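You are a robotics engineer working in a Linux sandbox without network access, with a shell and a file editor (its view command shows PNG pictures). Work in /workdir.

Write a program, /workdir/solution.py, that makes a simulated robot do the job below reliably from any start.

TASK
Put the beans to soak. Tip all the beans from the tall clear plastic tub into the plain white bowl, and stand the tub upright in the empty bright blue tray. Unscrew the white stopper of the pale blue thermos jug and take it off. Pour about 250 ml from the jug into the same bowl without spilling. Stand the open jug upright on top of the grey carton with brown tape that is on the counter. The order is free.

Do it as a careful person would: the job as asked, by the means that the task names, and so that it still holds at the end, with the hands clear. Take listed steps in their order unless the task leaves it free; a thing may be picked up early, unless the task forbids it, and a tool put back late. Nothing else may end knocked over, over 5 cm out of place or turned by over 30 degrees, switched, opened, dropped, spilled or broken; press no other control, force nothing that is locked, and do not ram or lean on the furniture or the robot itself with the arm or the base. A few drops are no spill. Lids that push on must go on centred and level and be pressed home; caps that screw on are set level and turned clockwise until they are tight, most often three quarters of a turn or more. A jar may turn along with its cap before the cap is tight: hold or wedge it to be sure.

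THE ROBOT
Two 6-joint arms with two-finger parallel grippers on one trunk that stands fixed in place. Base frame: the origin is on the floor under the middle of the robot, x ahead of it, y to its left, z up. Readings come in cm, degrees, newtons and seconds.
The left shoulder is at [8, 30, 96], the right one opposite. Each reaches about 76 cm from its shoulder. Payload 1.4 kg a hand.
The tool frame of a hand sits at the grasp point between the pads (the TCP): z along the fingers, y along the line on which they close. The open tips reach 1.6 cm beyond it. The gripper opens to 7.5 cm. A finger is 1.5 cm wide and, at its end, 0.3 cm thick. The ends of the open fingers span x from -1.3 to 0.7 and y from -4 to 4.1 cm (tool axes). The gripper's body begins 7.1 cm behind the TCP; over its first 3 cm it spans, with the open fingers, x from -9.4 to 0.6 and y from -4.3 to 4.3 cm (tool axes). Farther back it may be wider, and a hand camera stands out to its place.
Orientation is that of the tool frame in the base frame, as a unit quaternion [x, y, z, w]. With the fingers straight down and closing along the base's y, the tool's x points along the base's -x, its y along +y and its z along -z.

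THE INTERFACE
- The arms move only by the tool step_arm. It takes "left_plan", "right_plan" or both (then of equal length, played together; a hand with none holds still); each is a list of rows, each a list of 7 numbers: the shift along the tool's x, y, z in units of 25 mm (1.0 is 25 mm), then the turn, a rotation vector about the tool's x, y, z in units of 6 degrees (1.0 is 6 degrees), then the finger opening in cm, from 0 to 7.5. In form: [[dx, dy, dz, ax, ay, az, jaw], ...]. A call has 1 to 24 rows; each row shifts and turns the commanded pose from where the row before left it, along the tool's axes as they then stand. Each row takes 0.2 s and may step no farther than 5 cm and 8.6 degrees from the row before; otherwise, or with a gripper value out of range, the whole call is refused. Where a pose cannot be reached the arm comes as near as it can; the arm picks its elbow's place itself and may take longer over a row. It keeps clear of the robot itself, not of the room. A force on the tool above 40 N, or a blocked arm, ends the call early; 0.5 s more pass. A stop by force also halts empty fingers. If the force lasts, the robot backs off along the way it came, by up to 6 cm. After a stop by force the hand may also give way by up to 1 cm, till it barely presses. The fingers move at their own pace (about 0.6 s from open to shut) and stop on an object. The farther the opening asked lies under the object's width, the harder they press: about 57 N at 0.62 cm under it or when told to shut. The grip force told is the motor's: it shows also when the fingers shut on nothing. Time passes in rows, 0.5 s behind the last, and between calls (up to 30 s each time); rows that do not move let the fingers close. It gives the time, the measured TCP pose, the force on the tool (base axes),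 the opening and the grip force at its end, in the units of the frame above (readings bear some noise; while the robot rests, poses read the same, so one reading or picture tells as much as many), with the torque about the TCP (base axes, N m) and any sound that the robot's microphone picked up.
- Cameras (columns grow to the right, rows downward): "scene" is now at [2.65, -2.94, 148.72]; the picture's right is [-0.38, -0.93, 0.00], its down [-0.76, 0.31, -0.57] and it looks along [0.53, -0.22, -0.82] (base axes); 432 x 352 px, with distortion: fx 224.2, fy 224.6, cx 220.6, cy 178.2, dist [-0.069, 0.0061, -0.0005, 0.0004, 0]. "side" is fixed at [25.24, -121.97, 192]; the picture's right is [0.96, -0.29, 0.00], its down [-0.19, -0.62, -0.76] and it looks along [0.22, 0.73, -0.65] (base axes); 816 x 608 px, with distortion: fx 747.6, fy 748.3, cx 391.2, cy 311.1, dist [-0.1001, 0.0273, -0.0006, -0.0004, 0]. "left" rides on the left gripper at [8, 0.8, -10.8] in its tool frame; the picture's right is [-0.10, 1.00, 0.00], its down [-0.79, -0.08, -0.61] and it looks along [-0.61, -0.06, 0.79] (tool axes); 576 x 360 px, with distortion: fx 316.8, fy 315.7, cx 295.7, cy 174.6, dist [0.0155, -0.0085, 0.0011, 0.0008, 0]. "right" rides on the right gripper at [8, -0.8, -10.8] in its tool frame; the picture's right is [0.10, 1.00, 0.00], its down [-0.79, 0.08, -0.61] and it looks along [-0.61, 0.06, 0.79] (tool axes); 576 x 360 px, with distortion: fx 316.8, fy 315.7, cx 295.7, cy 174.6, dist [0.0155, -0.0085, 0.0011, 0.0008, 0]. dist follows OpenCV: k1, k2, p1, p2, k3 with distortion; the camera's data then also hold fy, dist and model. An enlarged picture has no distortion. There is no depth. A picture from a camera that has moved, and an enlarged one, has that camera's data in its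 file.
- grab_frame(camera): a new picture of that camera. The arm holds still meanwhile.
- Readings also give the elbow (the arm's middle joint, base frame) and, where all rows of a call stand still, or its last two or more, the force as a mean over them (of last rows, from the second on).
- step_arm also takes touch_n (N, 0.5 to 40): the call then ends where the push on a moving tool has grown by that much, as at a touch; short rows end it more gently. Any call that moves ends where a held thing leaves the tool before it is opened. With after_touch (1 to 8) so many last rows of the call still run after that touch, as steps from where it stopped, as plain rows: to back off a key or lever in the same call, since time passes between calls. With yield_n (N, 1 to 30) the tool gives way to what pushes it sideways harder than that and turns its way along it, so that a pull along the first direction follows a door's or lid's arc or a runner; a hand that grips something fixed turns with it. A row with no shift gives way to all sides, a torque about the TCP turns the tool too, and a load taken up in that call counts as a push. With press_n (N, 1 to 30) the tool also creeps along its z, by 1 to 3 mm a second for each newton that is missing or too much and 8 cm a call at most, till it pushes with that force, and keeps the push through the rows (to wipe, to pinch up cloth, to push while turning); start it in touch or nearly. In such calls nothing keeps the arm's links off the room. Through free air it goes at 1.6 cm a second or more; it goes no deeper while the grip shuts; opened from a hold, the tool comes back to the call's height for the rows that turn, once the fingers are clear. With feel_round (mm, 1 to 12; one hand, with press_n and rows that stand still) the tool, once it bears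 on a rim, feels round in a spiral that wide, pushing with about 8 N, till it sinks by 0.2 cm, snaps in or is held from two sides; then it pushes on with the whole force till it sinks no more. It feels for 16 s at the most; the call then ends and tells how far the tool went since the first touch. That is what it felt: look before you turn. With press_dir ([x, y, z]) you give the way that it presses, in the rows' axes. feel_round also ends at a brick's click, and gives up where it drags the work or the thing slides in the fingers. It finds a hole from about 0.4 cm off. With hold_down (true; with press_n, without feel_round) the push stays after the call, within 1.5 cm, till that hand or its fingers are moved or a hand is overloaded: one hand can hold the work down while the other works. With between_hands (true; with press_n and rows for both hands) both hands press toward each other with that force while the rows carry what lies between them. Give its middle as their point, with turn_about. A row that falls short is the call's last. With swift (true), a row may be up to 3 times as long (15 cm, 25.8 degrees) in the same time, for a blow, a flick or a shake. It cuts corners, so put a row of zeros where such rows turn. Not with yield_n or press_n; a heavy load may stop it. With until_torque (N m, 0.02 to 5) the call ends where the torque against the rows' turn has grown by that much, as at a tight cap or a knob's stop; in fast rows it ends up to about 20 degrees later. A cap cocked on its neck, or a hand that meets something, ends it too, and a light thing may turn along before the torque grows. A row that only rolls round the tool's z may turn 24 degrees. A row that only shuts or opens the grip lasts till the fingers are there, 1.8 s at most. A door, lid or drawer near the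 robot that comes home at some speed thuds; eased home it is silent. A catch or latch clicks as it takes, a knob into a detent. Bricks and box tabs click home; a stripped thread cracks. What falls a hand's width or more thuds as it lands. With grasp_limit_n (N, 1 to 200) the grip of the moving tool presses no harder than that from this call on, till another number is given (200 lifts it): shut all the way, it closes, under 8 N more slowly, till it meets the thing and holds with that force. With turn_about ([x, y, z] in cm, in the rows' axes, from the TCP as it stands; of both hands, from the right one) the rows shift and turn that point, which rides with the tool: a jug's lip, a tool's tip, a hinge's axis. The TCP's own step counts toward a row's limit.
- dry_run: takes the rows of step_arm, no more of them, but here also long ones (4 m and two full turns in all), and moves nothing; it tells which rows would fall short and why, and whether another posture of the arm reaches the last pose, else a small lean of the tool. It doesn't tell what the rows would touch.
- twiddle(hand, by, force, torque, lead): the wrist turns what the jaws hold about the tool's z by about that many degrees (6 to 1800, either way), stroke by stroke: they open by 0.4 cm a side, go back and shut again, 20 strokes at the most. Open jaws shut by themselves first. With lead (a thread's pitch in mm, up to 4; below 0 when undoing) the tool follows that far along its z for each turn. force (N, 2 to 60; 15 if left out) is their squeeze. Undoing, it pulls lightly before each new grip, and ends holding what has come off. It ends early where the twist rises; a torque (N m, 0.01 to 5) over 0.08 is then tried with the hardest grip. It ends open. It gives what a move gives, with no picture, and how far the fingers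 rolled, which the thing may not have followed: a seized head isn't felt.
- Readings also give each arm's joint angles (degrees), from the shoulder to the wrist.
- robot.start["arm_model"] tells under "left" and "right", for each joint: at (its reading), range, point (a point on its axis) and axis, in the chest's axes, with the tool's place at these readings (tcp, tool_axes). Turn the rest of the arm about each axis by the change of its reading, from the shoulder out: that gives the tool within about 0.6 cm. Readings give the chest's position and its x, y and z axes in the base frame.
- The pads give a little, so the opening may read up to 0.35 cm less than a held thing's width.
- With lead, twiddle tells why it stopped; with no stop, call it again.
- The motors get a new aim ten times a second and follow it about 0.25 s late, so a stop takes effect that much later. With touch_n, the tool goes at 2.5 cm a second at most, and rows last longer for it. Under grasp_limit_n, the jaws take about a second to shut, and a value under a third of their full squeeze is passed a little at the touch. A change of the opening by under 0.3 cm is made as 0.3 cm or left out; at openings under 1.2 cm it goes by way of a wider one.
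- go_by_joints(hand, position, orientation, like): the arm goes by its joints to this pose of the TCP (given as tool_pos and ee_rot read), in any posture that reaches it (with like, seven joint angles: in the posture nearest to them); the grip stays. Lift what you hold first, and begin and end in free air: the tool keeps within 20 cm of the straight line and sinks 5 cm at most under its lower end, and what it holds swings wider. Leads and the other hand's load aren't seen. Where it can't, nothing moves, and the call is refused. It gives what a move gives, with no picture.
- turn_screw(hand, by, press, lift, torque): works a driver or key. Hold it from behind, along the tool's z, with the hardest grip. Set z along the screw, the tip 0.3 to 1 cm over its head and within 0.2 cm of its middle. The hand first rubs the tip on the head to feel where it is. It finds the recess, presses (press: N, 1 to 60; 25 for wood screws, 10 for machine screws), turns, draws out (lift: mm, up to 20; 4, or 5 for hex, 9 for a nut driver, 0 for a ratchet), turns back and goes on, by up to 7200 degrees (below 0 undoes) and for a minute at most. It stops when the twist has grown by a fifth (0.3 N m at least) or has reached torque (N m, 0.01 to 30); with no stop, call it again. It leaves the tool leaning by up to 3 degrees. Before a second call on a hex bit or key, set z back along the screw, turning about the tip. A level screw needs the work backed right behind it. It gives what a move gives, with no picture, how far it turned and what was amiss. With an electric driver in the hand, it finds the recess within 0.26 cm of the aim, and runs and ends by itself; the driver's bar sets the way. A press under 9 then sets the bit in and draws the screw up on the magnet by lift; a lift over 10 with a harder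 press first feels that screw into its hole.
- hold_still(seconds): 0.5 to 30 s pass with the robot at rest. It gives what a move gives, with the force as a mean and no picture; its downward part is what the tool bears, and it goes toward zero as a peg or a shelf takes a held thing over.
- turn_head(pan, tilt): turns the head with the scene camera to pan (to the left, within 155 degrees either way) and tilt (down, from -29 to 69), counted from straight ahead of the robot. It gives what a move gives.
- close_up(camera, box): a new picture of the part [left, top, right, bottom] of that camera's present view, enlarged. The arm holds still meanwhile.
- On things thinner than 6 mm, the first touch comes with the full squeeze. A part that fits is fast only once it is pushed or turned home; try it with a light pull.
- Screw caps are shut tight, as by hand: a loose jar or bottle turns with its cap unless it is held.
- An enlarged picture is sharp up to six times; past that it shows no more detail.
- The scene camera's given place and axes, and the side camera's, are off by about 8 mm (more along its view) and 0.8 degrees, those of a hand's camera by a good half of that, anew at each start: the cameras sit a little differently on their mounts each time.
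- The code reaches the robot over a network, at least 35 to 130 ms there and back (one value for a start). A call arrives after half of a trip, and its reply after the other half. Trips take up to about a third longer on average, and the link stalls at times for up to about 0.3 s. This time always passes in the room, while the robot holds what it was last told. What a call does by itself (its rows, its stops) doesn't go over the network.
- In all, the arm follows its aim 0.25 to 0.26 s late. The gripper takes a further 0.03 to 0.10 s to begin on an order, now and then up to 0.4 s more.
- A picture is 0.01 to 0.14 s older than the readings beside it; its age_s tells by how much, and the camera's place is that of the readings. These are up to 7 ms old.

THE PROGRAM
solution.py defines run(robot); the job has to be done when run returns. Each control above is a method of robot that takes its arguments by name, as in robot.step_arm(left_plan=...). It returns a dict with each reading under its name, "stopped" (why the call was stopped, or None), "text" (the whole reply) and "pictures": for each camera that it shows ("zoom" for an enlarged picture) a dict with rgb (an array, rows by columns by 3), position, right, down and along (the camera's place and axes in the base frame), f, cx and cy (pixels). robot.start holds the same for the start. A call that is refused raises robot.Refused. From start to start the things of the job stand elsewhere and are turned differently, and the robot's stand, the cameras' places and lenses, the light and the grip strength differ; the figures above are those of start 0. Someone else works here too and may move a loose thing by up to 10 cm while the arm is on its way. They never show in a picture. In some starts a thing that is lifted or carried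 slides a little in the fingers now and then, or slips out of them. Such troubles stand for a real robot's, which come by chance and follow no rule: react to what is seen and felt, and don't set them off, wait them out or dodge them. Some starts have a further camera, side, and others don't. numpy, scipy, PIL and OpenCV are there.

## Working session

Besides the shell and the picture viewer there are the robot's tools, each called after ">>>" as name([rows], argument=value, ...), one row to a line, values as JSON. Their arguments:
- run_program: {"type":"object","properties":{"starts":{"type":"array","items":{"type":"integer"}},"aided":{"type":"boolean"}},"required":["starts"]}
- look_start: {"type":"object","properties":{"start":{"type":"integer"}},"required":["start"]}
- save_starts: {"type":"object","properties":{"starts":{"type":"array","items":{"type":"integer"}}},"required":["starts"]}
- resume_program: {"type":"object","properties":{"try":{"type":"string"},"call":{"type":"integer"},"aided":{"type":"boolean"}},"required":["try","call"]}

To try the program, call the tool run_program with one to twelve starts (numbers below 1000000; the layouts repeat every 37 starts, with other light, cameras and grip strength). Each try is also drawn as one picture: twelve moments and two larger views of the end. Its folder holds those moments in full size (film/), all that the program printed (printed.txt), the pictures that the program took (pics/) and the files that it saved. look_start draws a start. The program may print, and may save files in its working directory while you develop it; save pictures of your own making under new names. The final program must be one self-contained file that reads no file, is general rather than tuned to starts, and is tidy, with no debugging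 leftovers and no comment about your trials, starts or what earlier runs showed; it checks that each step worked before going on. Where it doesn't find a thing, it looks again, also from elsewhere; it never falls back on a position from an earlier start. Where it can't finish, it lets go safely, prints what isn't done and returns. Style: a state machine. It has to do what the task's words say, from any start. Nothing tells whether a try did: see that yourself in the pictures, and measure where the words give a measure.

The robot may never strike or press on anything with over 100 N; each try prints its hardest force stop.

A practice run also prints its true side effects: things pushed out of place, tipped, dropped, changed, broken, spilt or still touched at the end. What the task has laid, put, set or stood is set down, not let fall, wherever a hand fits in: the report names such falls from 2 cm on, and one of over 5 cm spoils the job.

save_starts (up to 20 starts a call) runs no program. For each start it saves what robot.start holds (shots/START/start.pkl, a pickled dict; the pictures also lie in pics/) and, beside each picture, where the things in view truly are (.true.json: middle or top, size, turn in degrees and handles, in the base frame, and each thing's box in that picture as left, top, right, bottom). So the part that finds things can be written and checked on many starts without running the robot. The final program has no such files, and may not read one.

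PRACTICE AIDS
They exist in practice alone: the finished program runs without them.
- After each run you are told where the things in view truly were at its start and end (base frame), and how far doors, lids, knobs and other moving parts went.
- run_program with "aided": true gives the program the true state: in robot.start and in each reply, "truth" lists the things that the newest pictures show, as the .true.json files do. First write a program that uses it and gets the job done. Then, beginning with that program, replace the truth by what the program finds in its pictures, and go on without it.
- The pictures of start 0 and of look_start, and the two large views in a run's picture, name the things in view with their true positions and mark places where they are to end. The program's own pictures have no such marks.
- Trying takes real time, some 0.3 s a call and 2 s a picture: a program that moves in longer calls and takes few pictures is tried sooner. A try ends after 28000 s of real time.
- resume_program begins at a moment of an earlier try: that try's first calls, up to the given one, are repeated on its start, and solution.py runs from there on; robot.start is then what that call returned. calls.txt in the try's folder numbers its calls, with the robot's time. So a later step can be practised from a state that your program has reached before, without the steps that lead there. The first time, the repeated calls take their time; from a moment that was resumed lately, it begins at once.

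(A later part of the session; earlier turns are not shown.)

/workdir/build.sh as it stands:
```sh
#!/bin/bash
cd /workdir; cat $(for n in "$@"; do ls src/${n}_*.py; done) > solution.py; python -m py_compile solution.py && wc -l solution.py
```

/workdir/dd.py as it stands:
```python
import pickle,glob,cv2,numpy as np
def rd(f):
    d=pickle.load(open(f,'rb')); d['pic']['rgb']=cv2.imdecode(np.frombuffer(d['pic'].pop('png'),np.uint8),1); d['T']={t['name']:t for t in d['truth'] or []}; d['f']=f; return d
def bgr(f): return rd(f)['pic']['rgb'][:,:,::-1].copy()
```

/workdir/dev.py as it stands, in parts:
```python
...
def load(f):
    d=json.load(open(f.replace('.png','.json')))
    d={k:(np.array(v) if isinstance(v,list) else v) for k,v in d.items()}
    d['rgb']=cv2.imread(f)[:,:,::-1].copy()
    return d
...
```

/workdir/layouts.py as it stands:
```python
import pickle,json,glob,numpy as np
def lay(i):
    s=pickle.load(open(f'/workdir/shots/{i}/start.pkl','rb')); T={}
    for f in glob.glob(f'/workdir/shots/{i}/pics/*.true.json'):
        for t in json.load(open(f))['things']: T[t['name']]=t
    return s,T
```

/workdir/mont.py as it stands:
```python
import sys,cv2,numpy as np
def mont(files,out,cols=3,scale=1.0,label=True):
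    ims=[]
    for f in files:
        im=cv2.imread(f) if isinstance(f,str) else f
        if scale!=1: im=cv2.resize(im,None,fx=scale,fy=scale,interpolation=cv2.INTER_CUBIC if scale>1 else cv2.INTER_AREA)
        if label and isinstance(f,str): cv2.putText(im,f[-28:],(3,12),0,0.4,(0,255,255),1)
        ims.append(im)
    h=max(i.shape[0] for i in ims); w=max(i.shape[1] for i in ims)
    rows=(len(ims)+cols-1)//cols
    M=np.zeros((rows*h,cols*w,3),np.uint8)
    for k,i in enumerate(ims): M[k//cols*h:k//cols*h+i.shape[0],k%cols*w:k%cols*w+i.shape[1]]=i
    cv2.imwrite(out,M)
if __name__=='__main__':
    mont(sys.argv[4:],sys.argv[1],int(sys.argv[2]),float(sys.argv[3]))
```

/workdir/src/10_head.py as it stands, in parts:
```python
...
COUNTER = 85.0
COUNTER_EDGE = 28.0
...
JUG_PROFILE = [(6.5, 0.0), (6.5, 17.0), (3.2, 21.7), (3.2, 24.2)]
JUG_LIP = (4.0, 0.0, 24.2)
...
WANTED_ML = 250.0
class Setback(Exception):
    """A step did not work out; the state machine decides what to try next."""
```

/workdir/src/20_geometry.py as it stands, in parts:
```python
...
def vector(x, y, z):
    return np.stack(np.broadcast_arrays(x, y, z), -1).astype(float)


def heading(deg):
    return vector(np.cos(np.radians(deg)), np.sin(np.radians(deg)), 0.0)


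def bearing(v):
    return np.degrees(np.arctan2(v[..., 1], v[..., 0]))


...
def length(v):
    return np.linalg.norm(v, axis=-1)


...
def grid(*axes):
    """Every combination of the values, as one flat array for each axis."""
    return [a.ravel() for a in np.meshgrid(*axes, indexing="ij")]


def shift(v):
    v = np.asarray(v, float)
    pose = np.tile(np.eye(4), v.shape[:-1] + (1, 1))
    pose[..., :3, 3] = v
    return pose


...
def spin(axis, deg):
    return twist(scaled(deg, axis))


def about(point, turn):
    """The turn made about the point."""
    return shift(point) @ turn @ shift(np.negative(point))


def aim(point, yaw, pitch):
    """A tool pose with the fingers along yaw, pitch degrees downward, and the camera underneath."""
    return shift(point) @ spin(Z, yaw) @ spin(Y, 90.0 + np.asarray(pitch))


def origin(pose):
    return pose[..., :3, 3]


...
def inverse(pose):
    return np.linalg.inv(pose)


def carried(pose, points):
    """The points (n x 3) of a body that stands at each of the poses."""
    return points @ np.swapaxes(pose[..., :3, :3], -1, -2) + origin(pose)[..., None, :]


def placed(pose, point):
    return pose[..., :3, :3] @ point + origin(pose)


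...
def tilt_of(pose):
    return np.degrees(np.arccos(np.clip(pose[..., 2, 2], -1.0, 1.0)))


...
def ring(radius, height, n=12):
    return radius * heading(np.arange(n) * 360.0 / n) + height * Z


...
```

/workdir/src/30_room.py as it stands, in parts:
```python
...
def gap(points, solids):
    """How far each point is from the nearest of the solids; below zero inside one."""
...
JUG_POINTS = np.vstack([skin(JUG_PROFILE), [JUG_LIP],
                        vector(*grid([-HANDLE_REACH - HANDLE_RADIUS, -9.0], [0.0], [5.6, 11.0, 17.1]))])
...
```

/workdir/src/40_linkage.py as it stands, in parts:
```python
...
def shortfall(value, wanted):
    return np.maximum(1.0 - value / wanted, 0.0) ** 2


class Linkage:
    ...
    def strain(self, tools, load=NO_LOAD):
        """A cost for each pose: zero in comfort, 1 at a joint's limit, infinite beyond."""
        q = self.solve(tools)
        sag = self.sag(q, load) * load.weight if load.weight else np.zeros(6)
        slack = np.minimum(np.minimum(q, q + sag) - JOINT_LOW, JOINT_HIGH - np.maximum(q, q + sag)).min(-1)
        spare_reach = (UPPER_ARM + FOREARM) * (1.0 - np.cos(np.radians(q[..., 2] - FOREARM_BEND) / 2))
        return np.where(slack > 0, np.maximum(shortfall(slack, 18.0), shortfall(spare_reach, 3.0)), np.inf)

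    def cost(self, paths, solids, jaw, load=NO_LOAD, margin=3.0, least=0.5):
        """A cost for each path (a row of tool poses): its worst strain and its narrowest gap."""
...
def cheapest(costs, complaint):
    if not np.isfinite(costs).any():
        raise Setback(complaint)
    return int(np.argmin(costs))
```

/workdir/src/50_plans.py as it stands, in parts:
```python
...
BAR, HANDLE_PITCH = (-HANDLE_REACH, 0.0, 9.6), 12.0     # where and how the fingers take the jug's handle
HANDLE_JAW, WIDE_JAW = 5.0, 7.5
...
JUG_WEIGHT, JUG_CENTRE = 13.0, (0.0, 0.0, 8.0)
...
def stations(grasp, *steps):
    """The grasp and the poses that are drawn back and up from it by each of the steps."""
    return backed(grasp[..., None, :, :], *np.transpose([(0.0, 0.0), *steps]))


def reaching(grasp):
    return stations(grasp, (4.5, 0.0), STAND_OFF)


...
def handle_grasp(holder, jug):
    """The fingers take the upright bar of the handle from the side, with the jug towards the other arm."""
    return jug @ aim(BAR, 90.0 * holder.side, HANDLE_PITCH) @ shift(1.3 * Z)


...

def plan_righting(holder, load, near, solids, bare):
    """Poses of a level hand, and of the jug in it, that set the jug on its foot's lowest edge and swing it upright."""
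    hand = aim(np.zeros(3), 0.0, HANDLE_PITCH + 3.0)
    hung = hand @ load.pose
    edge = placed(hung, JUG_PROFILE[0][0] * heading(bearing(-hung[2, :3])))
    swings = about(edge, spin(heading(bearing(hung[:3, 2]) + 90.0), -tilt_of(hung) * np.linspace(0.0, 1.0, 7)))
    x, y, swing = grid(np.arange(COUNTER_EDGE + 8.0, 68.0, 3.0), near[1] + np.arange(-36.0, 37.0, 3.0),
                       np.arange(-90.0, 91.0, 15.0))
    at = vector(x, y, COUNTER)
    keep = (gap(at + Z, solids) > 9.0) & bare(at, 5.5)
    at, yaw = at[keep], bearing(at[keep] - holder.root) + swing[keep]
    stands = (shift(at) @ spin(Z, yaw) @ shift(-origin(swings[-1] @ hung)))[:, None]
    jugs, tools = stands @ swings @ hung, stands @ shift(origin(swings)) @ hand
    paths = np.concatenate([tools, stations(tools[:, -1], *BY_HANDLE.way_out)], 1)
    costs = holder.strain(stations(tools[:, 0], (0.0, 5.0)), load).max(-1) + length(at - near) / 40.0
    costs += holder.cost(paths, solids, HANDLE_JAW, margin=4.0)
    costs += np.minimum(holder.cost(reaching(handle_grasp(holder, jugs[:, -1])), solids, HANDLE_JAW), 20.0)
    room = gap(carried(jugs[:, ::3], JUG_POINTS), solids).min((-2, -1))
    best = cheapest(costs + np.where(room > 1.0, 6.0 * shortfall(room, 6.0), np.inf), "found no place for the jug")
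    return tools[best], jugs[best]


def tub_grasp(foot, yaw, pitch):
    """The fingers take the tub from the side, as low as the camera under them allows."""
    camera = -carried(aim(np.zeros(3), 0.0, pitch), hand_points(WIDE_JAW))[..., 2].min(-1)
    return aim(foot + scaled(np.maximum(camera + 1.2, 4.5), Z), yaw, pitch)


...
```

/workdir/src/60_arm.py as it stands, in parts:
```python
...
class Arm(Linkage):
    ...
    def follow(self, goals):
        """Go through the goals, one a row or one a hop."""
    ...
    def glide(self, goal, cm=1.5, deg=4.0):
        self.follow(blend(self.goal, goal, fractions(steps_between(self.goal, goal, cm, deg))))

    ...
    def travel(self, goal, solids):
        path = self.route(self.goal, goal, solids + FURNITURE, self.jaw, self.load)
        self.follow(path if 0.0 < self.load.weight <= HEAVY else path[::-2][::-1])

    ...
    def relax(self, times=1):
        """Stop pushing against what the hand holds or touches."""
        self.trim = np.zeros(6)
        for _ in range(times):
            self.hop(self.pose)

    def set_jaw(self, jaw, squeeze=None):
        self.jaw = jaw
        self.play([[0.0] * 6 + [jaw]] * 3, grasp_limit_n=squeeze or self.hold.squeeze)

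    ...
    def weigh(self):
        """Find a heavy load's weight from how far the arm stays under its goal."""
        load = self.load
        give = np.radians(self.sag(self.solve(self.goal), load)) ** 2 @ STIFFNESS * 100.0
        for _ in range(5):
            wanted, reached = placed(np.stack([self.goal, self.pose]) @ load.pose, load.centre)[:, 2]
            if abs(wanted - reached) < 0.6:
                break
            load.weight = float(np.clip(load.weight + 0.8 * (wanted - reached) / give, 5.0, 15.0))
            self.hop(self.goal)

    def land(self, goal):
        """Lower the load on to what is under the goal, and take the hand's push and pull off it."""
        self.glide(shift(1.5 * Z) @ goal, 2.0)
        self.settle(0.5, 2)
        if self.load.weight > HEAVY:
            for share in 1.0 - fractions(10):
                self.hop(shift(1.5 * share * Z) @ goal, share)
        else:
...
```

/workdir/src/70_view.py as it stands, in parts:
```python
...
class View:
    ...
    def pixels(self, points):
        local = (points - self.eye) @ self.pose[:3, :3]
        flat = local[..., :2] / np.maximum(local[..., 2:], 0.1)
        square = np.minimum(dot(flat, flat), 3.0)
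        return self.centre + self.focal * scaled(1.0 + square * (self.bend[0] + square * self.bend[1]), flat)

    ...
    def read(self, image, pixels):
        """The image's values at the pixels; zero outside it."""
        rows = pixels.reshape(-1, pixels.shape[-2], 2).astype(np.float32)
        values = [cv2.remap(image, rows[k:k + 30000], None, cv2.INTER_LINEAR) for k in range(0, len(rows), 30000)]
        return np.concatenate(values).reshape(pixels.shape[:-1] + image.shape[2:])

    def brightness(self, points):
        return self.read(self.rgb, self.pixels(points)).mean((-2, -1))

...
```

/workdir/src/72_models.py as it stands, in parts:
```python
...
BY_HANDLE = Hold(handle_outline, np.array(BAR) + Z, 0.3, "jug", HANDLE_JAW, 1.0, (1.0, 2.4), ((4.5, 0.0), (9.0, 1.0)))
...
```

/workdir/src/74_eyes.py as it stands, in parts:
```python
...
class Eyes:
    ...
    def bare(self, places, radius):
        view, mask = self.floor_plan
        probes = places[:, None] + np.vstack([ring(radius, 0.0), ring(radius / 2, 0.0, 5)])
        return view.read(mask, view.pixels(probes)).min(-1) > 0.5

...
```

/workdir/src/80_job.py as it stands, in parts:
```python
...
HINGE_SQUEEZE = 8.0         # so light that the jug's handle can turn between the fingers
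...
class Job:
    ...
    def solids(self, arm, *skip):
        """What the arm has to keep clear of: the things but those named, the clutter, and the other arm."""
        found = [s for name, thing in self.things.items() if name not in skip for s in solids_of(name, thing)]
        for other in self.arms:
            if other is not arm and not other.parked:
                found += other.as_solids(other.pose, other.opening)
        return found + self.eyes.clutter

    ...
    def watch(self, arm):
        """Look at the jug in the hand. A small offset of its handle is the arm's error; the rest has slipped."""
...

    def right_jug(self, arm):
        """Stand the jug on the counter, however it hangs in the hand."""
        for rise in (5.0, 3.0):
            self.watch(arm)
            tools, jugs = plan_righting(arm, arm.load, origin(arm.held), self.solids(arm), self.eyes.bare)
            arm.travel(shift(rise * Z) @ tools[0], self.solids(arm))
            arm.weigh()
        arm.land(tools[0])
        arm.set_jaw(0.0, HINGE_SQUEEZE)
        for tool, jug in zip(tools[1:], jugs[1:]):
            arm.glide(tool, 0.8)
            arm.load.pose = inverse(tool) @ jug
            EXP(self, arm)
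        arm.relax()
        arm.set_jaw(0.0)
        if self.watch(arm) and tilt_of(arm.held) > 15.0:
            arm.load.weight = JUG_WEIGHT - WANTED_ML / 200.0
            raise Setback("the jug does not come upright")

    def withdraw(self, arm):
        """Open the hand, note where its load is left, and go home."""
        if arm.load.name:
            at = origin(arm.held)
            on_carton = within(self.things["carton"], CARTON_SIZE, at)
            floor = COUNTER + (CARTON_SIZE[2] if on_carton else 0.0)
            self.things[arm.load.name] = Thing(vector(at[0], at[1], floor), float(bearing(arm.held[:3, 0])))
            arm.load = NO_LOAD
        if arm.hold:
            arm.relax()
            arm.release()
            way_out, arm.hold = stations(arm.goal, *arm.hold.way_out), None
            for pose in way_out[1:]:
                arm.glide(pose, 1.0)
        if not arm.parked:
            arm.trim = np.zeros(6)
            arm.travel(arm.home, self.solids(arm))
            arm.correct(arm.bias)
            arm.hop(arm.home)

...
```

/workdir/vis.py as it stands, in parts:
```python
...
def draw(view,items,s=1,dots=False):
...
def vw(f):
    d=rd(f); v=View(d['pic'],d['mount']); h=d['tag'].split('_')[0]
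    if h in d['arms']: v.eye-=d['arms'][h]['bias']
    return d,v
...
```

```bash
cd /workdir; python - <<'E'
import re
p='src/50_plans.py'; s=open(p).read()
a=s.index('def plan_righting'); b=s.index('def tub_grasp')
s=s[:a]+'''def swinging_up(tool, jug):
    """Poses of a hand that does not turn, and of the jug in it, that swing the jug upright on its lowest edge."""
    edge = placed(jug, JUG_PROFILE[0][0] * heading(bearing(-jug[2, :3])))
    swings = about(edge, spin(heading(bearing(jug[:3, 2]) + 90.0), -tilt_of(jug) * np.linspace(0.0, 1.0, 7)))
    return shift(placed(swings, origin(tool)) - origin(tool)) @ tool, swings @ jug


def plan_righting(holder, load, near, solids, bare):
    """The pose of a level hand that sets the jug's lowest edge on the counter, with room to swing it upright."""
    hand = aim(np.zeros(3), 0.0, HANDLE_PITCH + 3.0)
    tools, jugs = swinging_up(hand, hand @ load.pose)
    x, y, swing = grid(np.arange(COUNTER_EDGE + 12.0, 68.0, 3.0), near[1] + np.arange(-36.0, 37.0, 3.0),
                       np.arange(-90.0, 91.0, 15.0))
    at = vector(x, y, COUNTER)
    keep = (gap(at + Z, solids) > 9.0) & bare(at, 5.5)
    at, yaw = at[keep], bearing(at[keep] - holder.root) + swing[keep]
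    stands = (shift(at) @ spin(Z, yaw) @ shift(-origin(jugs[-1])))[:, None]
    tools, jugs = stands @ tools, stands @ jugs
    paths = np.concatenate([tools, stations(tools[:, -1], *BY_HANDLE.way_out)], 1)
    costs = holder.strain(stations(tools[:, 0], (0.0, 5.0)), load).max(-1) + length(at - near) / 40.0
    costs += holder.cost(paths, solids, HANDLE_JAW, margin=4.0) + 3.0 * shortfall(at[:, 0] - COUNTER_EDGE, 22.0)
    costs += np.minimum(holder.cost(reaching(handle_grasp(holder, jugs[:, -1])), solids, HANDLE_JAW), 20.0)
    room = gap(carried(jugs[:, ::3], JUG_POINTS), solids).min((-2, -1))
    costs += np.where(room > 1.0, 6.0 * shortfall(room, 6.0), np.inf)
    return tools[cheapest(costs, "found no place for the jug"), 0]


'''+s[b:]
open(p,'w').write(s)
p='src/80_job.py'; s=open(p).read()
a=s.index('    def right_jug'); b=s.index('    def withdraw')
s=s[:a]+'''    def right_jug(self, arm):
        """Stand the jug on the counter, however it hangs in the hand."""
        for rise in (5.0, 3.0):
            self.watch(arm)
            goal = plan_righting(arm, arm.load, origin(arm.held), self.solids(arm), self.eyes.bare)
            arm.travel(shift(rise * Z) @ goal, self.solids(arm))
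            arm.weigh()
        arm.land(goal)
        arm.set_jaw(0.0, HINGE_SQUEEZE)
        for _ in range(4):
            if self.watch(arm) and tilt_of(arm.held) < 9.0:
                break
            tools, jugs = swinging_up(arm.pose, arm.held)
            arm.follow(shift(origin(tools[1:]) - origin(arm.pose)) @ arm.goal)
            arm.load.pose = inverse(arm.pose) @ jugs[-1]
        arm.relax()
        if tilt_of(arm.held) > 15.0 or not self.watch(arm) or tilt_of(arm.held) > 15.0:
            pass

'''+s[b:]
open(p,'w').write(s)
E
grep -n "right_jug" -A22 src/80_job.py | head -40; cat src/70_view.py | sed -n 1,129p
```

```text
161:    def right_jug(self, arm):
162-        """Stand the jug on the counter, however it hangs in the hand."""
163-        for rise in (5.0, 3.0):
164-            self.watch(arm)
165-            goal = plan_righting(arm, arm.load, origin(arm.held), self.solids(arm), self.eyes.bare)
166-            arm.travel(shift(rise * Z) @ goal, self.solids(arm))
167-            arm.weigh()
168-        arm.land(goal)
169-        arm.set_jaw(0.0, HINGE_SQUEEZE)
170-        for _ in range(4):
171-            if self.watch(arm) and tilt_of(arm.held) < 9.0:
172-                break
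173-            tools, jugs = swinging_up(arm.pose, arm.held)
174-            arm.follow(shift(origin(tools[1:]) - origin(arm.pose)) @ arm.goal)
175-            arm.load.pose = inverse(arm.pose) @ jugs[-1]
176-        arm.relax()
177-        if tilt_of(arm.held) > 15.0 or not self.watch(arm) or tilt_of(arm.held) > 15.0:
178-            pass
179-
180-    def withdraw(self, arm):
181-        """Open the hand, note where its load is left, and go home."""
182-        if arm.load.name:
183-            at = origin(arm.held)
--
259:                self.right_jug(arm)
260-            elif arm.laden:
261-                goal = arm.load.tool_at(arm.source)
262-                arm.travel(shift(2.5 * Z) @ goal, self.solids(arm, "jug"))
263-                arm.land(goal)
264-            self.withdraw(arm)
265-        if self.setbacks[self.errand] > MOST_SETBACKS:
266-            return None if self.errand == "survey" else self.choose
267-        return self.survey if self.errand == "survey" else self.review
268-
269-    # ------------------------------------------------------------ states: the jug
270-
271-    def turn_jug(self):
272-        """Carry the jug by its knob until one hand can take its handle and the other its stopper."""
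273-        arm, jug, solids = self.holder, self.things["jug"], self.solids(self.holder, "jug")
274-        if self.done["stopper"] or hold_cost(arm, self.turner, jug.at[None], np.array([jug.yaw]), solids)[0] < 1.2:
# ---------------------------------------------------------------- pictures, and fitting outlines to them

class View:
    """A picture with its camera."""

    def __init__(self, picture, mount=np.eye(4)):
        self.rgb = np.asarray(picture["rgb"], np.float32)
        self.pose = shift(picture["position"])
        self.pose[:3, :3] = np.transpose([picture[name] for name in ("right", "down", "along")])
        self.pose = self.pose @ mount
        self.eye = origin(self.pose)
        self.focal = np.array([picture["f"], picture.get("fy", picture["f"])])
        self.centre = np.array([picture["cx"], picture["cy"]])
        self.bend = picture.get("dist", (0.0, 0.0))[:2]
        self.size = np.array(self.rgb.shape[1::-1])
        self.fields = {}

    def pixels(self, points):
        local = (points - self.eye) @ self.pose[:3, :3]
        flat = local[..., :2] / np.maximum(local[..., 2:], 0.1)
        square = np.minimum(dot(flat, flat), 3.0)
        return self.centre + self.focal * scaled(1.0 + square * (self.bend[0] + square * self.bend[1]), flat)

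    def shows(self, points, margin=0.0):
        pixels = self.pixels(points)
        return ((pixels >= margin) & (pixels <= self.size - 1 - margin)).all(-1)

    def read(self, image, pixels):
        """The image's values at the pixels; zero outside it."""
        rows = pixels.reshape(-1, pixels.shape[-2], 2).astype(np.float32)
        values = [cv2.remap(image, rows[k:k + 30000], None, cv2.INTER_LINEAR) for k in range(0, len(rows), 30000)]
        return np.concatenate(values).reshape(pixels.shape[:-1] + image.shape[2:])

    def brightness(self, points):
        return self.read(self.rgb, self.pixels(points)).mean((-2, -1))

    def edges(self, blur):
        """Thin edges as vectors at twice the angle of their normals, blurred; about 1 long on a clear edge."""
        if not self.fields:
            tone = cv2.GaussianBlur(np.log(self.rgb + 25.0), (0, 0), 1.0)
            down, right = np.gradient(tone, axis=(0, 1))
            field = ((right + 1j * down) ** 2).sum(-1)
            power, normal = abs(field).astype(np.float32), np.exp(0.5j * np.angle(field))
            here = np.dstack(np.meshgrid(*map(np.arange, self.size)))
            step = np.dstack([normal.real, normal.imag])
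            crest = power >= np.maximum(self.read(power, here + step), self.read(power, here - step))
            field *= crest / (power + 0.02 ** 2)
            self.fields[0.0] = np.dstack([field.real, field.imag]).astype(np.float32)
        if blur not in self.fields:
            self.fields[blur] = cv2.GaussianBlur(self.fields[0.0], (0, 0), blur) * 2.5 * blur
        return self.fields[blur]

    def eye_of(self, pose):
        """Where the camera is in the frame of a thing at that pose."""
        return carried(inverse(pose), self.eye[None])[0]

    def match(self, poses, outline, blur):
        """For each pose, the share of the outline that lies on edges of the picture."""
        starts, ends = (self.pixels(carried(poses, outline[:, k])) for k in (0, 1))
        right, down = np.moveaxis(ends - starts, -1, 0)
        field = self.read(self.edges(blur), (starts + ends) / 2)
        agreement = (field[..., 0] * (down ** 2 - right ** 2) - 2.0 * field[..., 1] * right * down)
        return np.clip(agreement / (right ** 2 + down ** 2 + 1e-9), -0.2, 1.0).mean(-1)

    def fit(self, model, pose, spread, pivot=(0.0, 0.0, 0.0)):
        """The pose near the given one at which the model's outline matches best, and that match.

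        The spread says how far to search: three shifts, then three turns about the pivot, in the model's axes.
        """
        def posed(steps):
            return pose @ shift(steps[..., :3]) @ about(pivot, twist(steps[..., 3:]))

        spread, dice = np.asarray(spread, float), np.random.default_rng(0)
        reach = self.focal[0] * spread[:3].max() / length(carried(pose, np.array([pivot]))[0] - self.eye)
        trials = dice.uniform(-1.0, 1.0, (4000, 6)) * [1.0, 1.0, 1.0, 0.5, 0.5, 0.5]
        best = np.zeros((1, 6))
        for blur in np.geomspace(max(reach / 9.0, 1.5), 1.2, 6).round(1).repeat(2):
            outline = model(self.eye_of(posed(best[0] * spread)))
            scores = self.match(posed(trials * spread), outline, blur) - 0.01 * dot(trials, trials)
            best = trials[np.argsort(-scores)[:40]]
            parents = best[dice.integers(40, size=(3, 600))]
            trials = parents[0] + 0.6 * (parents[1] - parents[2]) + dice.normal(size=(600, 6)) * blur / reach / 2.0
            trials = np.vstack([best, np.clip(trials, -1.2, 1.2)])
        pose = posed(best[0] * spread)
        return pose, float(self.match(pose[None], outline, 1.5)[0])


# Outlines are short strokes (n x 2 ends x 3) in a thing's own frame, as seen from an eye in that frame.

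def strokes(corners, spacing):
    """Strokes of about that length along a line through the corners."""
    corners = np.asarray(corners, float)
    way = np.append(0.0, np.cumsum(length(np.diff(corners, axis=0))))
    marks = np.linspace(0.0, way[-1], max(round(way[-1] / spacing), 1) + 1)
    points = np.transpose([np.interp(marks, way, axis) for axis in corners.T])
    return np.stack([points[:-1], points[1:]], 1)


def hoop(radius, height, spacing):
    return strokes(ring(radius, height, 48)[np.arange(-1, 48)], spacing)


def flanks(profile, eye, spacing):
    """Where the sight lines graze a round thing."""
    found = [np.zeros((0, 2, 3))]
    for (r0, h0), (r1, h1) in zip(profile, profile[1:]):
        cosine = (r0 + (r1 - r0) / (h1 - h0) * (eye[2] - h0)) / length(eye[:2])
        for side in (-1.0, 1.0) if abs(cosine) < 1.0 else ():
            out = heading(bearing(eye) + side * math.degrees(math.acos(cosine)))
            found.append(strokes([r0 * out + h0 * Z, r1 * out + h1 * Z], spacing))
    return np.concatenate(found)


def tube(corners, radius, eye, spacing):
    core = strokes(corners, spacing)
    across = np.cross(core[:, 1] - core[:, 0], core[:, 0] - eye)
    across = scaled(radius / length(across), across)[:, None]
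    return np.concatenate([core + across, core - across])


def unhidden(outline, profile, eye):
    """The strokes that the round thing with this profile does not hide."""
    middles = outline.mean(1)
    rays = scaled(1.0 / length(eye - middles), eye - middles)
    probes = middles[:, None] + scaled(np.geomspace(0.5, 22.0, 24), rays[:, None])
    radii, heights = np.transpose(profile)
    return outline[(length(probes[..., :2]) > np.interp(probes[..., 2], heights, radii, 0.0, 0.0) - 0.12).all(-1)]
```

```bash
cd /workdir; python - <<'E'
p='src/80_job.py'; s=open(p).read()
a=s.index('        for _ in range(4):\n            if self.watch(arm) and tilt_of'); b=s.index('    def withdraw')
s=s[:a]+'''        for _ in range(5):
            self.watch(arm)
            if tilt_of(arm.held) < 9.0:
                return
            tools, jugs = swinging_up(arm.pose, arm.held)
            for pose in shift(origin(tools[1:]) - origin(arm.pose)) @ arm.goal:
                arm.glide(pose, 0.8)
            arm.load.pose = inverse(arm.pose) @ jugs[-1]
        arm.relax()
        arm.set_jaw(0.0)
        arm.load.weight = JUG_WEIGHT - WANTED_ML / 100.0
        raise Setback("the jug does not come upright")

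'''+s[b:]
open(p,'w').write(s)
E
python mkexp.py 026_start14 36 let_go "job.take_tub = lambda: None; job.done['water'] = True; job.eyes.bare = lambda at, r: (at[:, 0] > 34) & (at[:, 1] < 50)"; ./build.sh 10 20 30 40 50 60 70 72 74 80 95 96 97
```

```text
1999 solution.py
```

>>> resume_program(try="026_start14", call=478, aided=true)

```text
start 14: the program ran to its end; ended at 604 s after 154 calls; force stops 0; side effects: none; picture: runs/029_start14/film.png
truly, at the start (base frame, cm): bean tub middle [37.0, -28.8, 90.5], turned 117.0 degrees; noodle bowl middle [42.8, -7.5, 89.2], turned -153.0 degrees; blue tray top [79.4, -7.9, 85.3], turned -171.0 degrees; thermos jug middle [44.3, 18.2, 97.1], turned -135.0 degrees; spare straw carton middle [70.9, 38.1, 89.5], turned 57.0 degrees; kettle switch middle [61.6, -40.2, 88.8], turned to 0.0 degrees (shut 0.0, open 14.0); tool drawer middle [50.6, -33.8, 70.4], slid to 0.0 (shut 0.0, open 33.0); kettle base middle [72.6, -38.3, 86.1], turned -110.0 degrees; kettle middle [71.5, -41.3, 96.4], turned -110.0 degrees; thermos stopper middle [46.4, 20.3, 109.3], turned -135.0 degrees; stock drawer middle [50.6, 22.7, 70.4], slid to 0.0 (shut 0.0, open 33.0); kettle lid middle [72.5, -38.7, 106.5], turned to -0.0 degrees (shut 0.0, open 82.0); blue tray middle [79.4, -7.9, 88.7], turned -171.0 degrees
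truly, at the end (base frame, cm): bean tub middle [37.0, -28.8, 90.5], turned 117.0 degrees; noodle bowl middle [42.8, -7.5, 89.2], turned -153.0 degrees; blue tray top [79.4, -7.9, 85.3], turned -171.0 degrees; thermos jug middle [67.2, 38.9, 106.0], turned 133.0 degrees; spare straw carton middle [70.9, 38.1, 89.5], turned 57.0 degrees; thermos stopper middle [39.5, -50.7, 87.3], turned -163.0 degrees
truly, parts that move: kettle switch turns from 0 (shut) to 14 (open) degrees: 0 at the start, 0 to 0 on the way, 0 at the end; tool drawer slides from 0 (shut) to 330 (open) mm: 0 at the start, 0 to 0 on the way, 0 at the end; stock drawer slides from 0 (shut) to 330 (open) mm: 0 at the start, 0 to 0 on the way, 0 at the end; kettle lid turns from 0 (shut) to 82 (open) degrees: -0 at the start, -0 to -0 on the way, -0 at the end; spray bottle trigger turns from 0 (shut) to 20 (open) degrees: -0 at the start, -0 to -0 on the way, -0 at the end; large egg box lid turns from 0 (shut) to 170 (open) degrees: -0 at the start, -0 to -0 on the way, -0 at the end; reset key slides from 0 (shut) to 2 (open) mm: -0 at the start, -0 to -0 on the way, -0 at the end; tare key slides from 0 (shut) to 2 (open) mm: -0 at the start, -0 to -0 on the way, -0 at the end
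Not done: the stopper is not off the jug
Not done: the beans are not all in the bowl
Not done: the tub does not stand in the tray
```

```bash
cd /workdir; grep -v "MOVED.*egg" runs/029*/log.txt | cut -c1-170 | head -90
```

```text
== let_go 1 t0 real 7
   #2 inspect held_jug m0.67 [65.9 36.5 98.7] y-47 t16.3 guess [-1.6 -0.8  0.6] t15.7 true [69.4 37.4 97.9] y-55 t17
 [11 468] l travel at [ 49.5  59.5 104.6] err [-0.2 -0.2 -0.4] [-1.  2. -0.] W 9.7 op 1.5 F 50
 [11 468] l weigh at [ 49.5  59.5 104.6] err [-0.2 -0.2 -0.4] [-1.  2. -0.] W 9.7 op 1.5 F 50
   #3 inspect held_jug m0.57 [54.  51.7 91.9] y-23 t38.2 guess [ 1.5  2.6 -2.1] t43.0 true [59.2 57.6 90.1] y-11 t40
 [20 477] l travel at [ 50.1  58.2 103.4] err [-0.3 -0.2  0.1] [-1.  1.  0.] W 9.7 op 1.5 F 50
 [20 477] l weigh at [ 50.1  58.2 103.4] err [-0.3 -0.2  0.1] [-1.  1.  0.] W 9.7 op 1.5 F 50
 [34 488] l land at [ 50.2  58.6 100. ] err [-0.  0.  0.] [-0. -0.  0.] W 0.0 op 1.5 F 50
     NOTE 35 step_arm left joints allow a turn about the tool's z of: [100.0, -130.0]
 [35 490] l set_jaw at [ 50.2  58.6 100. ] err [-0.  0. -0.] [-0. -0.  0.] W 0.0 op 1.54 F 10
   #4 inspect held_jug m0.52 [50.5 49.5 89.1] y-46 t36.3 guess [0.5 0.3 0.7] t36.7 true [57.2 51.9 87.4] y-39 t39
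   #6 inspect held_jug m0.57 [50.9 50.9 89.2] y-29 t32.2 guess [-2.7 -1.4  1.9] t28.6 true [57.2 51.9 87.4] y-39 t39
   #7 inspect held_jug m0.47 [48.8 49.3 91. ] y-79 t31.0 guess [ 1.2  2.9 -3.4] t28.6 true [57.2 51.9 87.4] y-39 t39
   #8 inspect held_jug m0.48 [44.2 46.7 94.1] y-91 t48.1 guess [ 0.5  0.3 -3.5] t41.1 true [57.2 51.9 87.4] y-39 t39
   #9 inspect held_jug m0.42 [50.6 50.  91.6] y-83 t15.9 guess [ 0.3  3.1 -2.1] t3.6 true [57.2 51.9 87.4] y-39 t39
   #10 inspect held_jug m0.56 [50.6 50.5 89.7] y-37 t45.1 guess [ 0.3 -1.3  0.9] t53.6 true [57.2 51.9 87.4] y-39 t39
 [40 496] l glide at [ 48.6  58.3 101.5] err [0.3 0.3 0.3] [ 0. -1.  0.] W 0.0 op 1.54 F 10
 [41 497] l glide at [ 47.2  58.1 101.1] err [0.3 0.4 0.6] [ 0. -1.  1.] W 0.0 op 1.54 F 10
 [42 498] l glide at [ 45.7  58.2 100.4] err [0.1 0.7 0.8] [ 1. -1.  1.] W 0.0 op 1.57 F 11
 [43 499] l glide at [44.5 58.3 99.7] err [0.1 1.  1.1] [ 2. -1.  2.] W 0.0 op 1.54 F 10
 [44 500] l glide at [43.4 58.2 99. ] err [0.2 1.1 1.5] [ 3. -2.  1.] W 0.0 op 1.54 F 10
 [45 501] l glide at [42.3 57.7 97.5] err [0.1 0.8 1.1] [ 3. -1.  1.] W 0.0 op 1.54 F 10
   #11 inspect held_jug m0.75 [50.  50.5 86.2] y-31 t8.4 guess [ 0.  -0.2  0.4] t0.0 true [51.  51.1 85.9] y-38 t8
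 [47 503] l relax at [43.7 58.2 98.8] err [-0.  0.  0.] [ 0.  0. -0.] W 0.0 op 1.54 F 9
 [48 504] l release at [43.5 58.2 98.7] err [-0.1  0.  -0.1] [-0.  0.  0.] W 0.0 op 5.04 F 0
 [49 506] l glide at [39.5 57.6 98.8] err [ 0.2  0.2 -0. ] [-0. -0.  0.] W 0.0 op 5.04 F 0
 [50 507] l glide at [35.  56.8 99.9] err [0.2 0.2 0.1] [-0. -0.  0.] W 0.0 op 5.04 F 0
 [51 510] l travel at [ 15.2  61.9 111.8] err [ 0.2 -0.1 -0.2] [ 0.  0. -0.] W 0.0 op 5.04 F 0
 [52 511] l hop at [ 14.9  62.  111.9] err [-0.1 -0.  -0.1] [ 0.  0. -0.] W 0.0 op 5.04 F 0
== review 52 t511 real 175
   #13 inspect open_jug m0.74 [50.4 50.8 85.2] y-57 t1.2 guess [ 0.3  0.2 -0.4] t1.3 true [49.7 50.6 85. ] y-53 t0
   #14 inspect open_jug m0.58 [53.8 54.7 81.7] y-49 t1.2 guess [-3.  -3.3  0.3] t2.1 true [49.7 50.6 85. ] y-53 t0
   #15 inspect open_jug m0.33 [64.  54.  85.5] y38 t1.4 guess [-0.  -0.1 -0.1] t1.4 true [49.7 50.6 85. ] y-53 t0
   standing open_jug [50.7 51.1 85. ] -57
   #16 is_open True m0.76 tilt 120.0/119.7 
   #18 inspect bowl m0.98 [43.9 -8.1 84.6] y170 t1.3 guess [ 0.4 -0.4 -0.4] t0.0 true [42.8 -7.5 85. ] y-153 t0
   #19 inspect tray m0.94 [80.4 -8.8 85.2] y9 t1.3 guess [-0.3 -0.2  0.2] t0.0 true [79.4 -7.9 85. ] y-171 tNone
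   #20 inspect tub m0.89 [ 37.8 -29.5  84.4] y138 t0.3 guess [ 0.3 -0.6 -0.6] t0.0 true [ 37.  -28.8  85. ] y117 t0
   #21 inspect carton m0.77 [72.9 37.9 84.1] y57 t1.2 guess [ 0.7  0.1 -0.9] t0.0 true [70.9 38.1 85. ] y57 t0
== turn_jug 63 t519 real 240
== hold_jug 63 t519 real 240
 [64 523] l travel at [37.5 56.4 96.5] err [-0.3 -0.3 -0.3] [-0.  0. -0.] W 0.0 op 5.04 F 0
   #23 inspect open_jug m0.70 [50.5 50.8 85.2] y-56 t0.5 guess [-0.2 -0.3  0.2] t0.0 true [49.7 50.6 85. ] y-53 t0
   #25 inspect open_jug m0.69 [50.5 50.8 85.2] y-57 t0.8 guess [ 0.2  0.1 -0.2] t1.2 true [49.7 50.6 85. ] y-53 t0
   #26 inspect open_jug m0.66 [51.2 51.4 85.1] y-132 t1.0 guess [-2.3 -1.7  2.4] t1.4 true [49.7 50.6 85. ] y-53 t0
   #27 inspect open_jug m0.30 [64.2 53.2 85.5] y66 t3.9 guess [ 0.7  0.3 -0.5] t2.6 true [49.7 50.6 85. ] y-53 t0
 [72 532] l settle at [37.9 56.7 96.9] err [0.  0.1 0.1] [0. 0. 0.] W 0.0 op 5.04 F 0
   #28 sight handle m0.46 off [-1.9 -0.1  0.5] rot [ 5. -1.  3.] bias [0. 0. 0.] jug [47.9, 53.0, 97.1] y127 t0 stopper [39.5, -50.7, 87.3] y-163 t0
 [74 534] l glide at [40.7 58.6 94.3] err [-0.1 -0.  -0. ] [0. 0. 0.] W 0.0 op 5.04 F 0
 [74 534] l settle at [40.7 58.6 94.3] err [-0.1 -0.  -0. ] [0. 0. 0.] W 0.0 op 5.04 F 0
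   #29 sight handle m0.52 off [-0.1 -0.1 -0.1] rot [ 5. -1.  6.] bias [-1.5 -1.1  0.5] jug [47.9, 53.0, 97.1] y127 t0 stopper [39.5, -50.7, 87.3] y-163 t0
 [76 536] l glide at [45.5 61.8 94.8] err [0.1 0.2 0.4] [ 1. -0.  0.] W 0.0 op 5.04 F 0
 [77 536] l settle at [45.4 61.7 94.5] err [0.1 0.1 0.1] [ 0. -0.  0.] W 0.0 op 5.04 F 0
   #30 sight handle m0.43 off [0.1 0.1 0.1] rot [5. 0. 5.] bias [-1.5 -1.2  0.4] jug [47.9, 53.0, 97.1] y127 t0 stopper [39.5, -50.7, 87.3] y-163 t0
 [79 539] l set_jaw at [45.2 61.6 94.1] err [-0.1  0.2 -0.2] [1. 1. 0.] W 0.0 op 1.5 F 50
 [82 541] l relax at [45.4 61.5 94.3] err [ 0.1 -0.1  0.1] [ 1.  0. -1.] W 0.0 op 1.5 F 50
== lift_jug 82 t541 real 341
   #32 inspect bowl m0.97 [43.9 -8.1 84.6] y169 t1.3 guess [ 0.4 -0.4 -0.4] t0.0 true [42.8 -7.5 85. ] y-153 t0
   #33 inspect carton m0.76 [72.8 37.7 84.2] y57 t1.0 guess [ 0.6  0.  -0.8] t0.0 true [70.9 38.1 85. ] y57 t0
 [91 548] l lift at [45.1 61.5 96.3] err [-0.2 -0.1 -0.9] [-1.  1.  0.] W 10.0 op 1.5 F 50
 [93 550] l weigh at [45.3 61.5 96.8] err [-0.  -0.1 -0.5] [-1.  0.  0.] W 11.6 op 1.5 F 50
== place_jug 93 t550 real 369
   #35 inspect held_jug m0.77 [51.4 51.7 87.7] y-56 t2.6 guess [ 0.7  0.8 -0.1] t1.6 true [49.5 50.8 87.2] y-53 t1
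 [106 562] l travel at [ 64.5  46.7 111.5] err [-0.3  0.   2.3] [ 0. -3. -0.] W 11.6 op 1.5 F 50
 [109 564] l weigh at [ 64.2  46.7 109.7] err [-0.5  0.   0.5] [ 0.  1. -0.] W 9.1 op 1.5 F 50
 [111 566] l settle at [ 64.7  46.7 108.8] err [-0.1 -0.  -0.5] [-0.  1. -0.] W 9.1 op 1.5 F 50
   #36 inspect held_jug m0.65 [69.7 36.7 99.4] y-42 t5.6 guess [-2.2 -0.9  0. ] t1.0 true [70.6 37.2 99.1] y-42 t4
 [115 570] l travel at [ 64.7  46.7 107.6] err [-0.   0.   0.3] [-0.  0. -0.] W 9.1 op 1.44 F 50
 [115 570] l weigh at [ 64.7  46.7 107.6] err [-0.   0.   0.3] [-0.  0. -0.] W 9.1 op 1.44 F 50
 [115 570] l settle at [ 64.7  46.7 107.6] err [-0.   0.   0.3] [-0.  0. -0.] W 9.1 op 1.44 F 50
   #37 inspect held_jug m0.67 [74.8 38.5 97.4] y-42 t3.2 guess [ 2.8  0.8 -0.9] t0.3 true [71.7 37.7 97.4] y-39 t1
   #38 inspect carton m0.48 [72.5 38.7 84.6] y56 t1.3 guess [ 0.4  1.  -0.4] t0.0 true [70.9 38.1 85. ] y57 t0
   #40 inspect carton m0.48 [73.5 38.9 83.9] y55 t1.1 guess [ 1.3  1.1 -1.1] t0.0 true [70.9 38.1 85. ] y57 t0
   #41 inspect carton m0.28 [65.5 28.  83.8] y53 t0.6 guess [ 2.4  0.8 -1.2] t0.0 true [70.9 38.1 85. ] y57 t0
   #42 inspect carton m0.16 [61.6 53.2 85.5] y17 t1.1 guess [-0.   1.9  0.5] t0.0 true [70.9 38.1 85. ] y57 t0
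 [136 586] l land at [ 64.5  46.6 103. ] err [ 0.  -0.1 -0. ] [ 0. -0. -0.] W 0.0 op 1.44 F 50
 [137 587] l relax at [ 64.5  46.6 103. ] err [-0.  0.  0.] [ 0. -0. -0.] W 0.0 op 1.44 F 49
 [138 588] l release at [ 64.4  46.6 103. ] err [-0.   0.  -0.1] [-0.  0.  0.] W 0.0 op 4.93 F 0
 [139 590] l glide at [ 61.3  43.7 102.5] err [ 0.1  0.2 -0.5] [ 0.  1. -0.] W 0.0 op 4.93 F 0
 [140 591] l glide at [ 58.2  40.6 103.9] err [ 0.4  0.1 -0.1] [ 0.  0. -0.] W 0.0 op 4.93 F 0
 [141 595] l travel at [ 15.1  62.2 111.7] err [ 0.1  0.2 -0.3] [-0.  0.  0.] W 0.0 op 4.93 F 0
 [142 596] l hop at [ 14.9  61.9 112.3] err [-0.1 -0.1  0.3] [ 0. -0. -0.] W 0.0 op 4.93 F 0
== review 142 t596 real 490
   #44 inspect open_jug m0.71 [71.6 37.5 93.9] y-46 t2.4 guess [ 0.5  0.2 -0.3] t1.5 true [69.2 36.7 93.9] y-47 t0
   #45 inspect open_jug m0.67 [70.7 37.2 94. ] y-169 t0.5 guess [ 1.9  0.7 -0.9] t0.6 true [69.2 36.7 93.9] y-47 t0
   #46 inspect open_jug m0.55 [72.8 37.8 93. ] y-30 t1.0 guess [-3.7 -2.9  2.4] t1.5 true [69.2 36.7 93.9] y-47 t0
   standing open_jug [70.9 37.3 94. ] -46
   #47 is_open False m0.73 tilt 120.0/119.6 
   #49 inspect bowl m0.97 [43.9 -8.1 84.6] y170 t1.4 guess [ 0.4 -0.4 -0.4] t0.0 true [42.8 -7.5 85. ] y-153 t0
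   #50 inspect tray m0.93 [80.6 -8.8 85.1] y9 t1.5 guess [-0.2 -0.2  0.1] t0.0 true [79.4 -7.9 85. ] y-171 tNone
```

```bash
cd /workdir; cat vis.py; cat > /tmp/a.py <<'E'
exec(open('vis.py').read())
import glob,pickle
out=[]
for f in sorted(glob.glob('runs/02[89]*/data/*is_open*')):
    d=pickle.load(open(f,'rb')); v=vw(d); im=v.rgb.astype(np.uint8).copy()
    px=v.pixels(carried(d['seen'], ring(1.0, JUG_LIP[2])))
    for p in px: cv2.circle(im,tuple(int(a) for a in p),1,(255,0,0),-1)
    print(f,v.brightness(carried(d['seen'], ring(1.0, JUG_LIP[2]))), im.shape)
    out.append(cv2.resize(im,(400,400)))
cv2.imwrite('/tmp/m.png',np.hstack(out)[...,::-1])
E
python /tmp/a.py
```

```text
import glob,pickle,cv2,numpy as np,time
np.set_printoptions(precision=2,suppress=True,linewidth=200)
src=''.join(open(f).read() for n in (10,20,30,40,50,70,72,74,95) for f in glob.glob(f'/workdir/src/{n}_*.py'))
exec(compile(src,'all','exec'))
from dd import rd
from mont import mont
from layouts import lay
def draw(view,items,s=1,dots=False):
    im=cv2.resize(np.clip(view.rgb,0,255).astype(np.uint8)[:,:,::-1],None,fx=s,fy=s,interpolation=cv2.INTER_CUBIC).copy()
    for pose,model,col in items:
        o=model(carried(inverse(pose),view.eye[None])[0]) if callable(model) else model
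        a,b=[(view.pixels(carried(pose,o[:,k]))+.5)*s-.5 for k in (0,1)]
        for p,q in zip(a,b):
            p,q=p+(q-p)*.25,p+(q-p)*.75
            if abs(p).max()<5000: cv2.line(im,tuple(np.round(p*16).astype(int)),tuple(np.round(q*16).astype(int)),col,1,cv2.LINE_AA,4)
    return im
def label(im,t):
    cv2.putText(im,t,(3,14),0,.45,(0,0,0),3); cv2.putText(im,t,(3,14),0,.45,(0,255,255),1); return im
def vw(f):
    d=rd(f); v=View(d['pic'],d['mount']); h=d['tag'].split('_')[0]
    if h in d['arms']: v.eye-=d['arms'][h]['bias']
    return d,v
def ff(run,*ns): return [glob.glob(f'/workdir/runs/{run}/data/{n:03d}_*')[0] for n in ns]
def world(run,n=None):
    """things and eyes as charted in the survey of that run"""
    fs=sorted(glob.glob(f'/workdir/runs/{run}/data/*wide*'))
    for f in fs:
        d,v=vw(f)
        if d['things']: break
    e=Eyes.__new__(Eyes); e.wide=v; e.face=lambda p:None
    th={n:Thing(*t) for n,t in d['things'].items()}; e.chart(th); return th,e
def room(th,e,*skip): return [s for n,t in th.items() if n not in skip for s in solids_of(n,t)]+e.clutterTraceback (most recent call last):
  File "/tmp/a.py", line 5, in <module>
    d=pickle.load(open(f,'rb')); v=vw(d); im=v.rgb.astype(np.uint8).copy()
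                                   ~~^^^
  File "<string>", line 20, in vw
  File "/workdir/dd.py", line 3, in rd
    d=pickle.load(open(f,'rb')); d['pic']['rgb']=cv2.imdecode(np.frombuffer(d['pic'].pop('png'),np.uint8),1); d['T']={t['name']:t for t in d['truth'] or []}; d['f']=f; return d
                  ~~~~^^^^^^^^
TypeError: expected str, bytes or os.PathLike object, not dict
```

```bash
cd /workdir; cat > /tmp/a.py <<'E'
exec(open('vis.py').read())
out=[]
for f in sorted(glob.glob('runs/02[89]*/data/*is_open*')):
    d,v=vw(f); im=draw(v,[(d['seen'],mouth_outline,(0,255,0))])
    px=v.pixels(carried(d['seen'], ring(1.0, JUG_LIP[2])))
    for p in px: cv2.circle(im,tuple(int(a) for a in p),1,(0,0,255),-1)
    print(f,v.brightness(carried(d['seen'], ring(1.0, JUG_LIP[2]))), im.shape)
    out.append(cv2.resize(im,(400,400)))
cv2.imwrite('/tmp/m.png',np.hstack(out))
E
python /tmp/a.py; grep -n "def mouth_outline" -A16 src/72_models.py
```

```text
runs/028_start14/data/035_is_open.pkl 19.153646 (349, 432, 3)
runs/028_start14/data/064_is_open.pkl 19.219997 (349, 432, 3)
runs/029_start14/data/016_is_open.pkl 23.317818 (349, 432, 3)
runs/029_start14/data/047_is_open.pkl 85.51215 (349, 432, 3)
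30:def mouth_outline(eye):
31-    rims = [strokes(jug_rim(*rim) + JUG_LIP[2] * Z, 0.25) for rim in (OUTER_RIM, INNER_RIM)]
32-    return unhidden(np.concatenate(rims), KNOB_SHAPE, eye)
33-
34-
35-def knob_outline(eye, spacing):
36-    parts = [flanks(KNOB_SHAPE, eye, spacing / 2), hoop(*KNOB_SHAPE[2], spacing), hoop(*KNOB_SHAPE[3], spacing)]
37-    return unhidden(np.concatenate(parts + [neck_outline(eye, spacing)]), JUG_SHAPE + KNOB_SHAPE, eye)
38-
39-
40-def top_outline(eye):
41-    return np.concatenate([knob_outline(eye, 0.35), unhidden(flanks(JUG_SHAPE[1:-1], eye, 0.5), JUG_SHAPE, eye)])
42-
43-
44-def handle_outline(eye):
45-    parts = [tube(HANDLE, HANDLE_RADIUS, eye, 0.4), flanks(JUG_SHAPE[:2], eye, 0.6)]
46-    return unhidden(np.concatenate(parts), JUG_SHAPE, eye)
```

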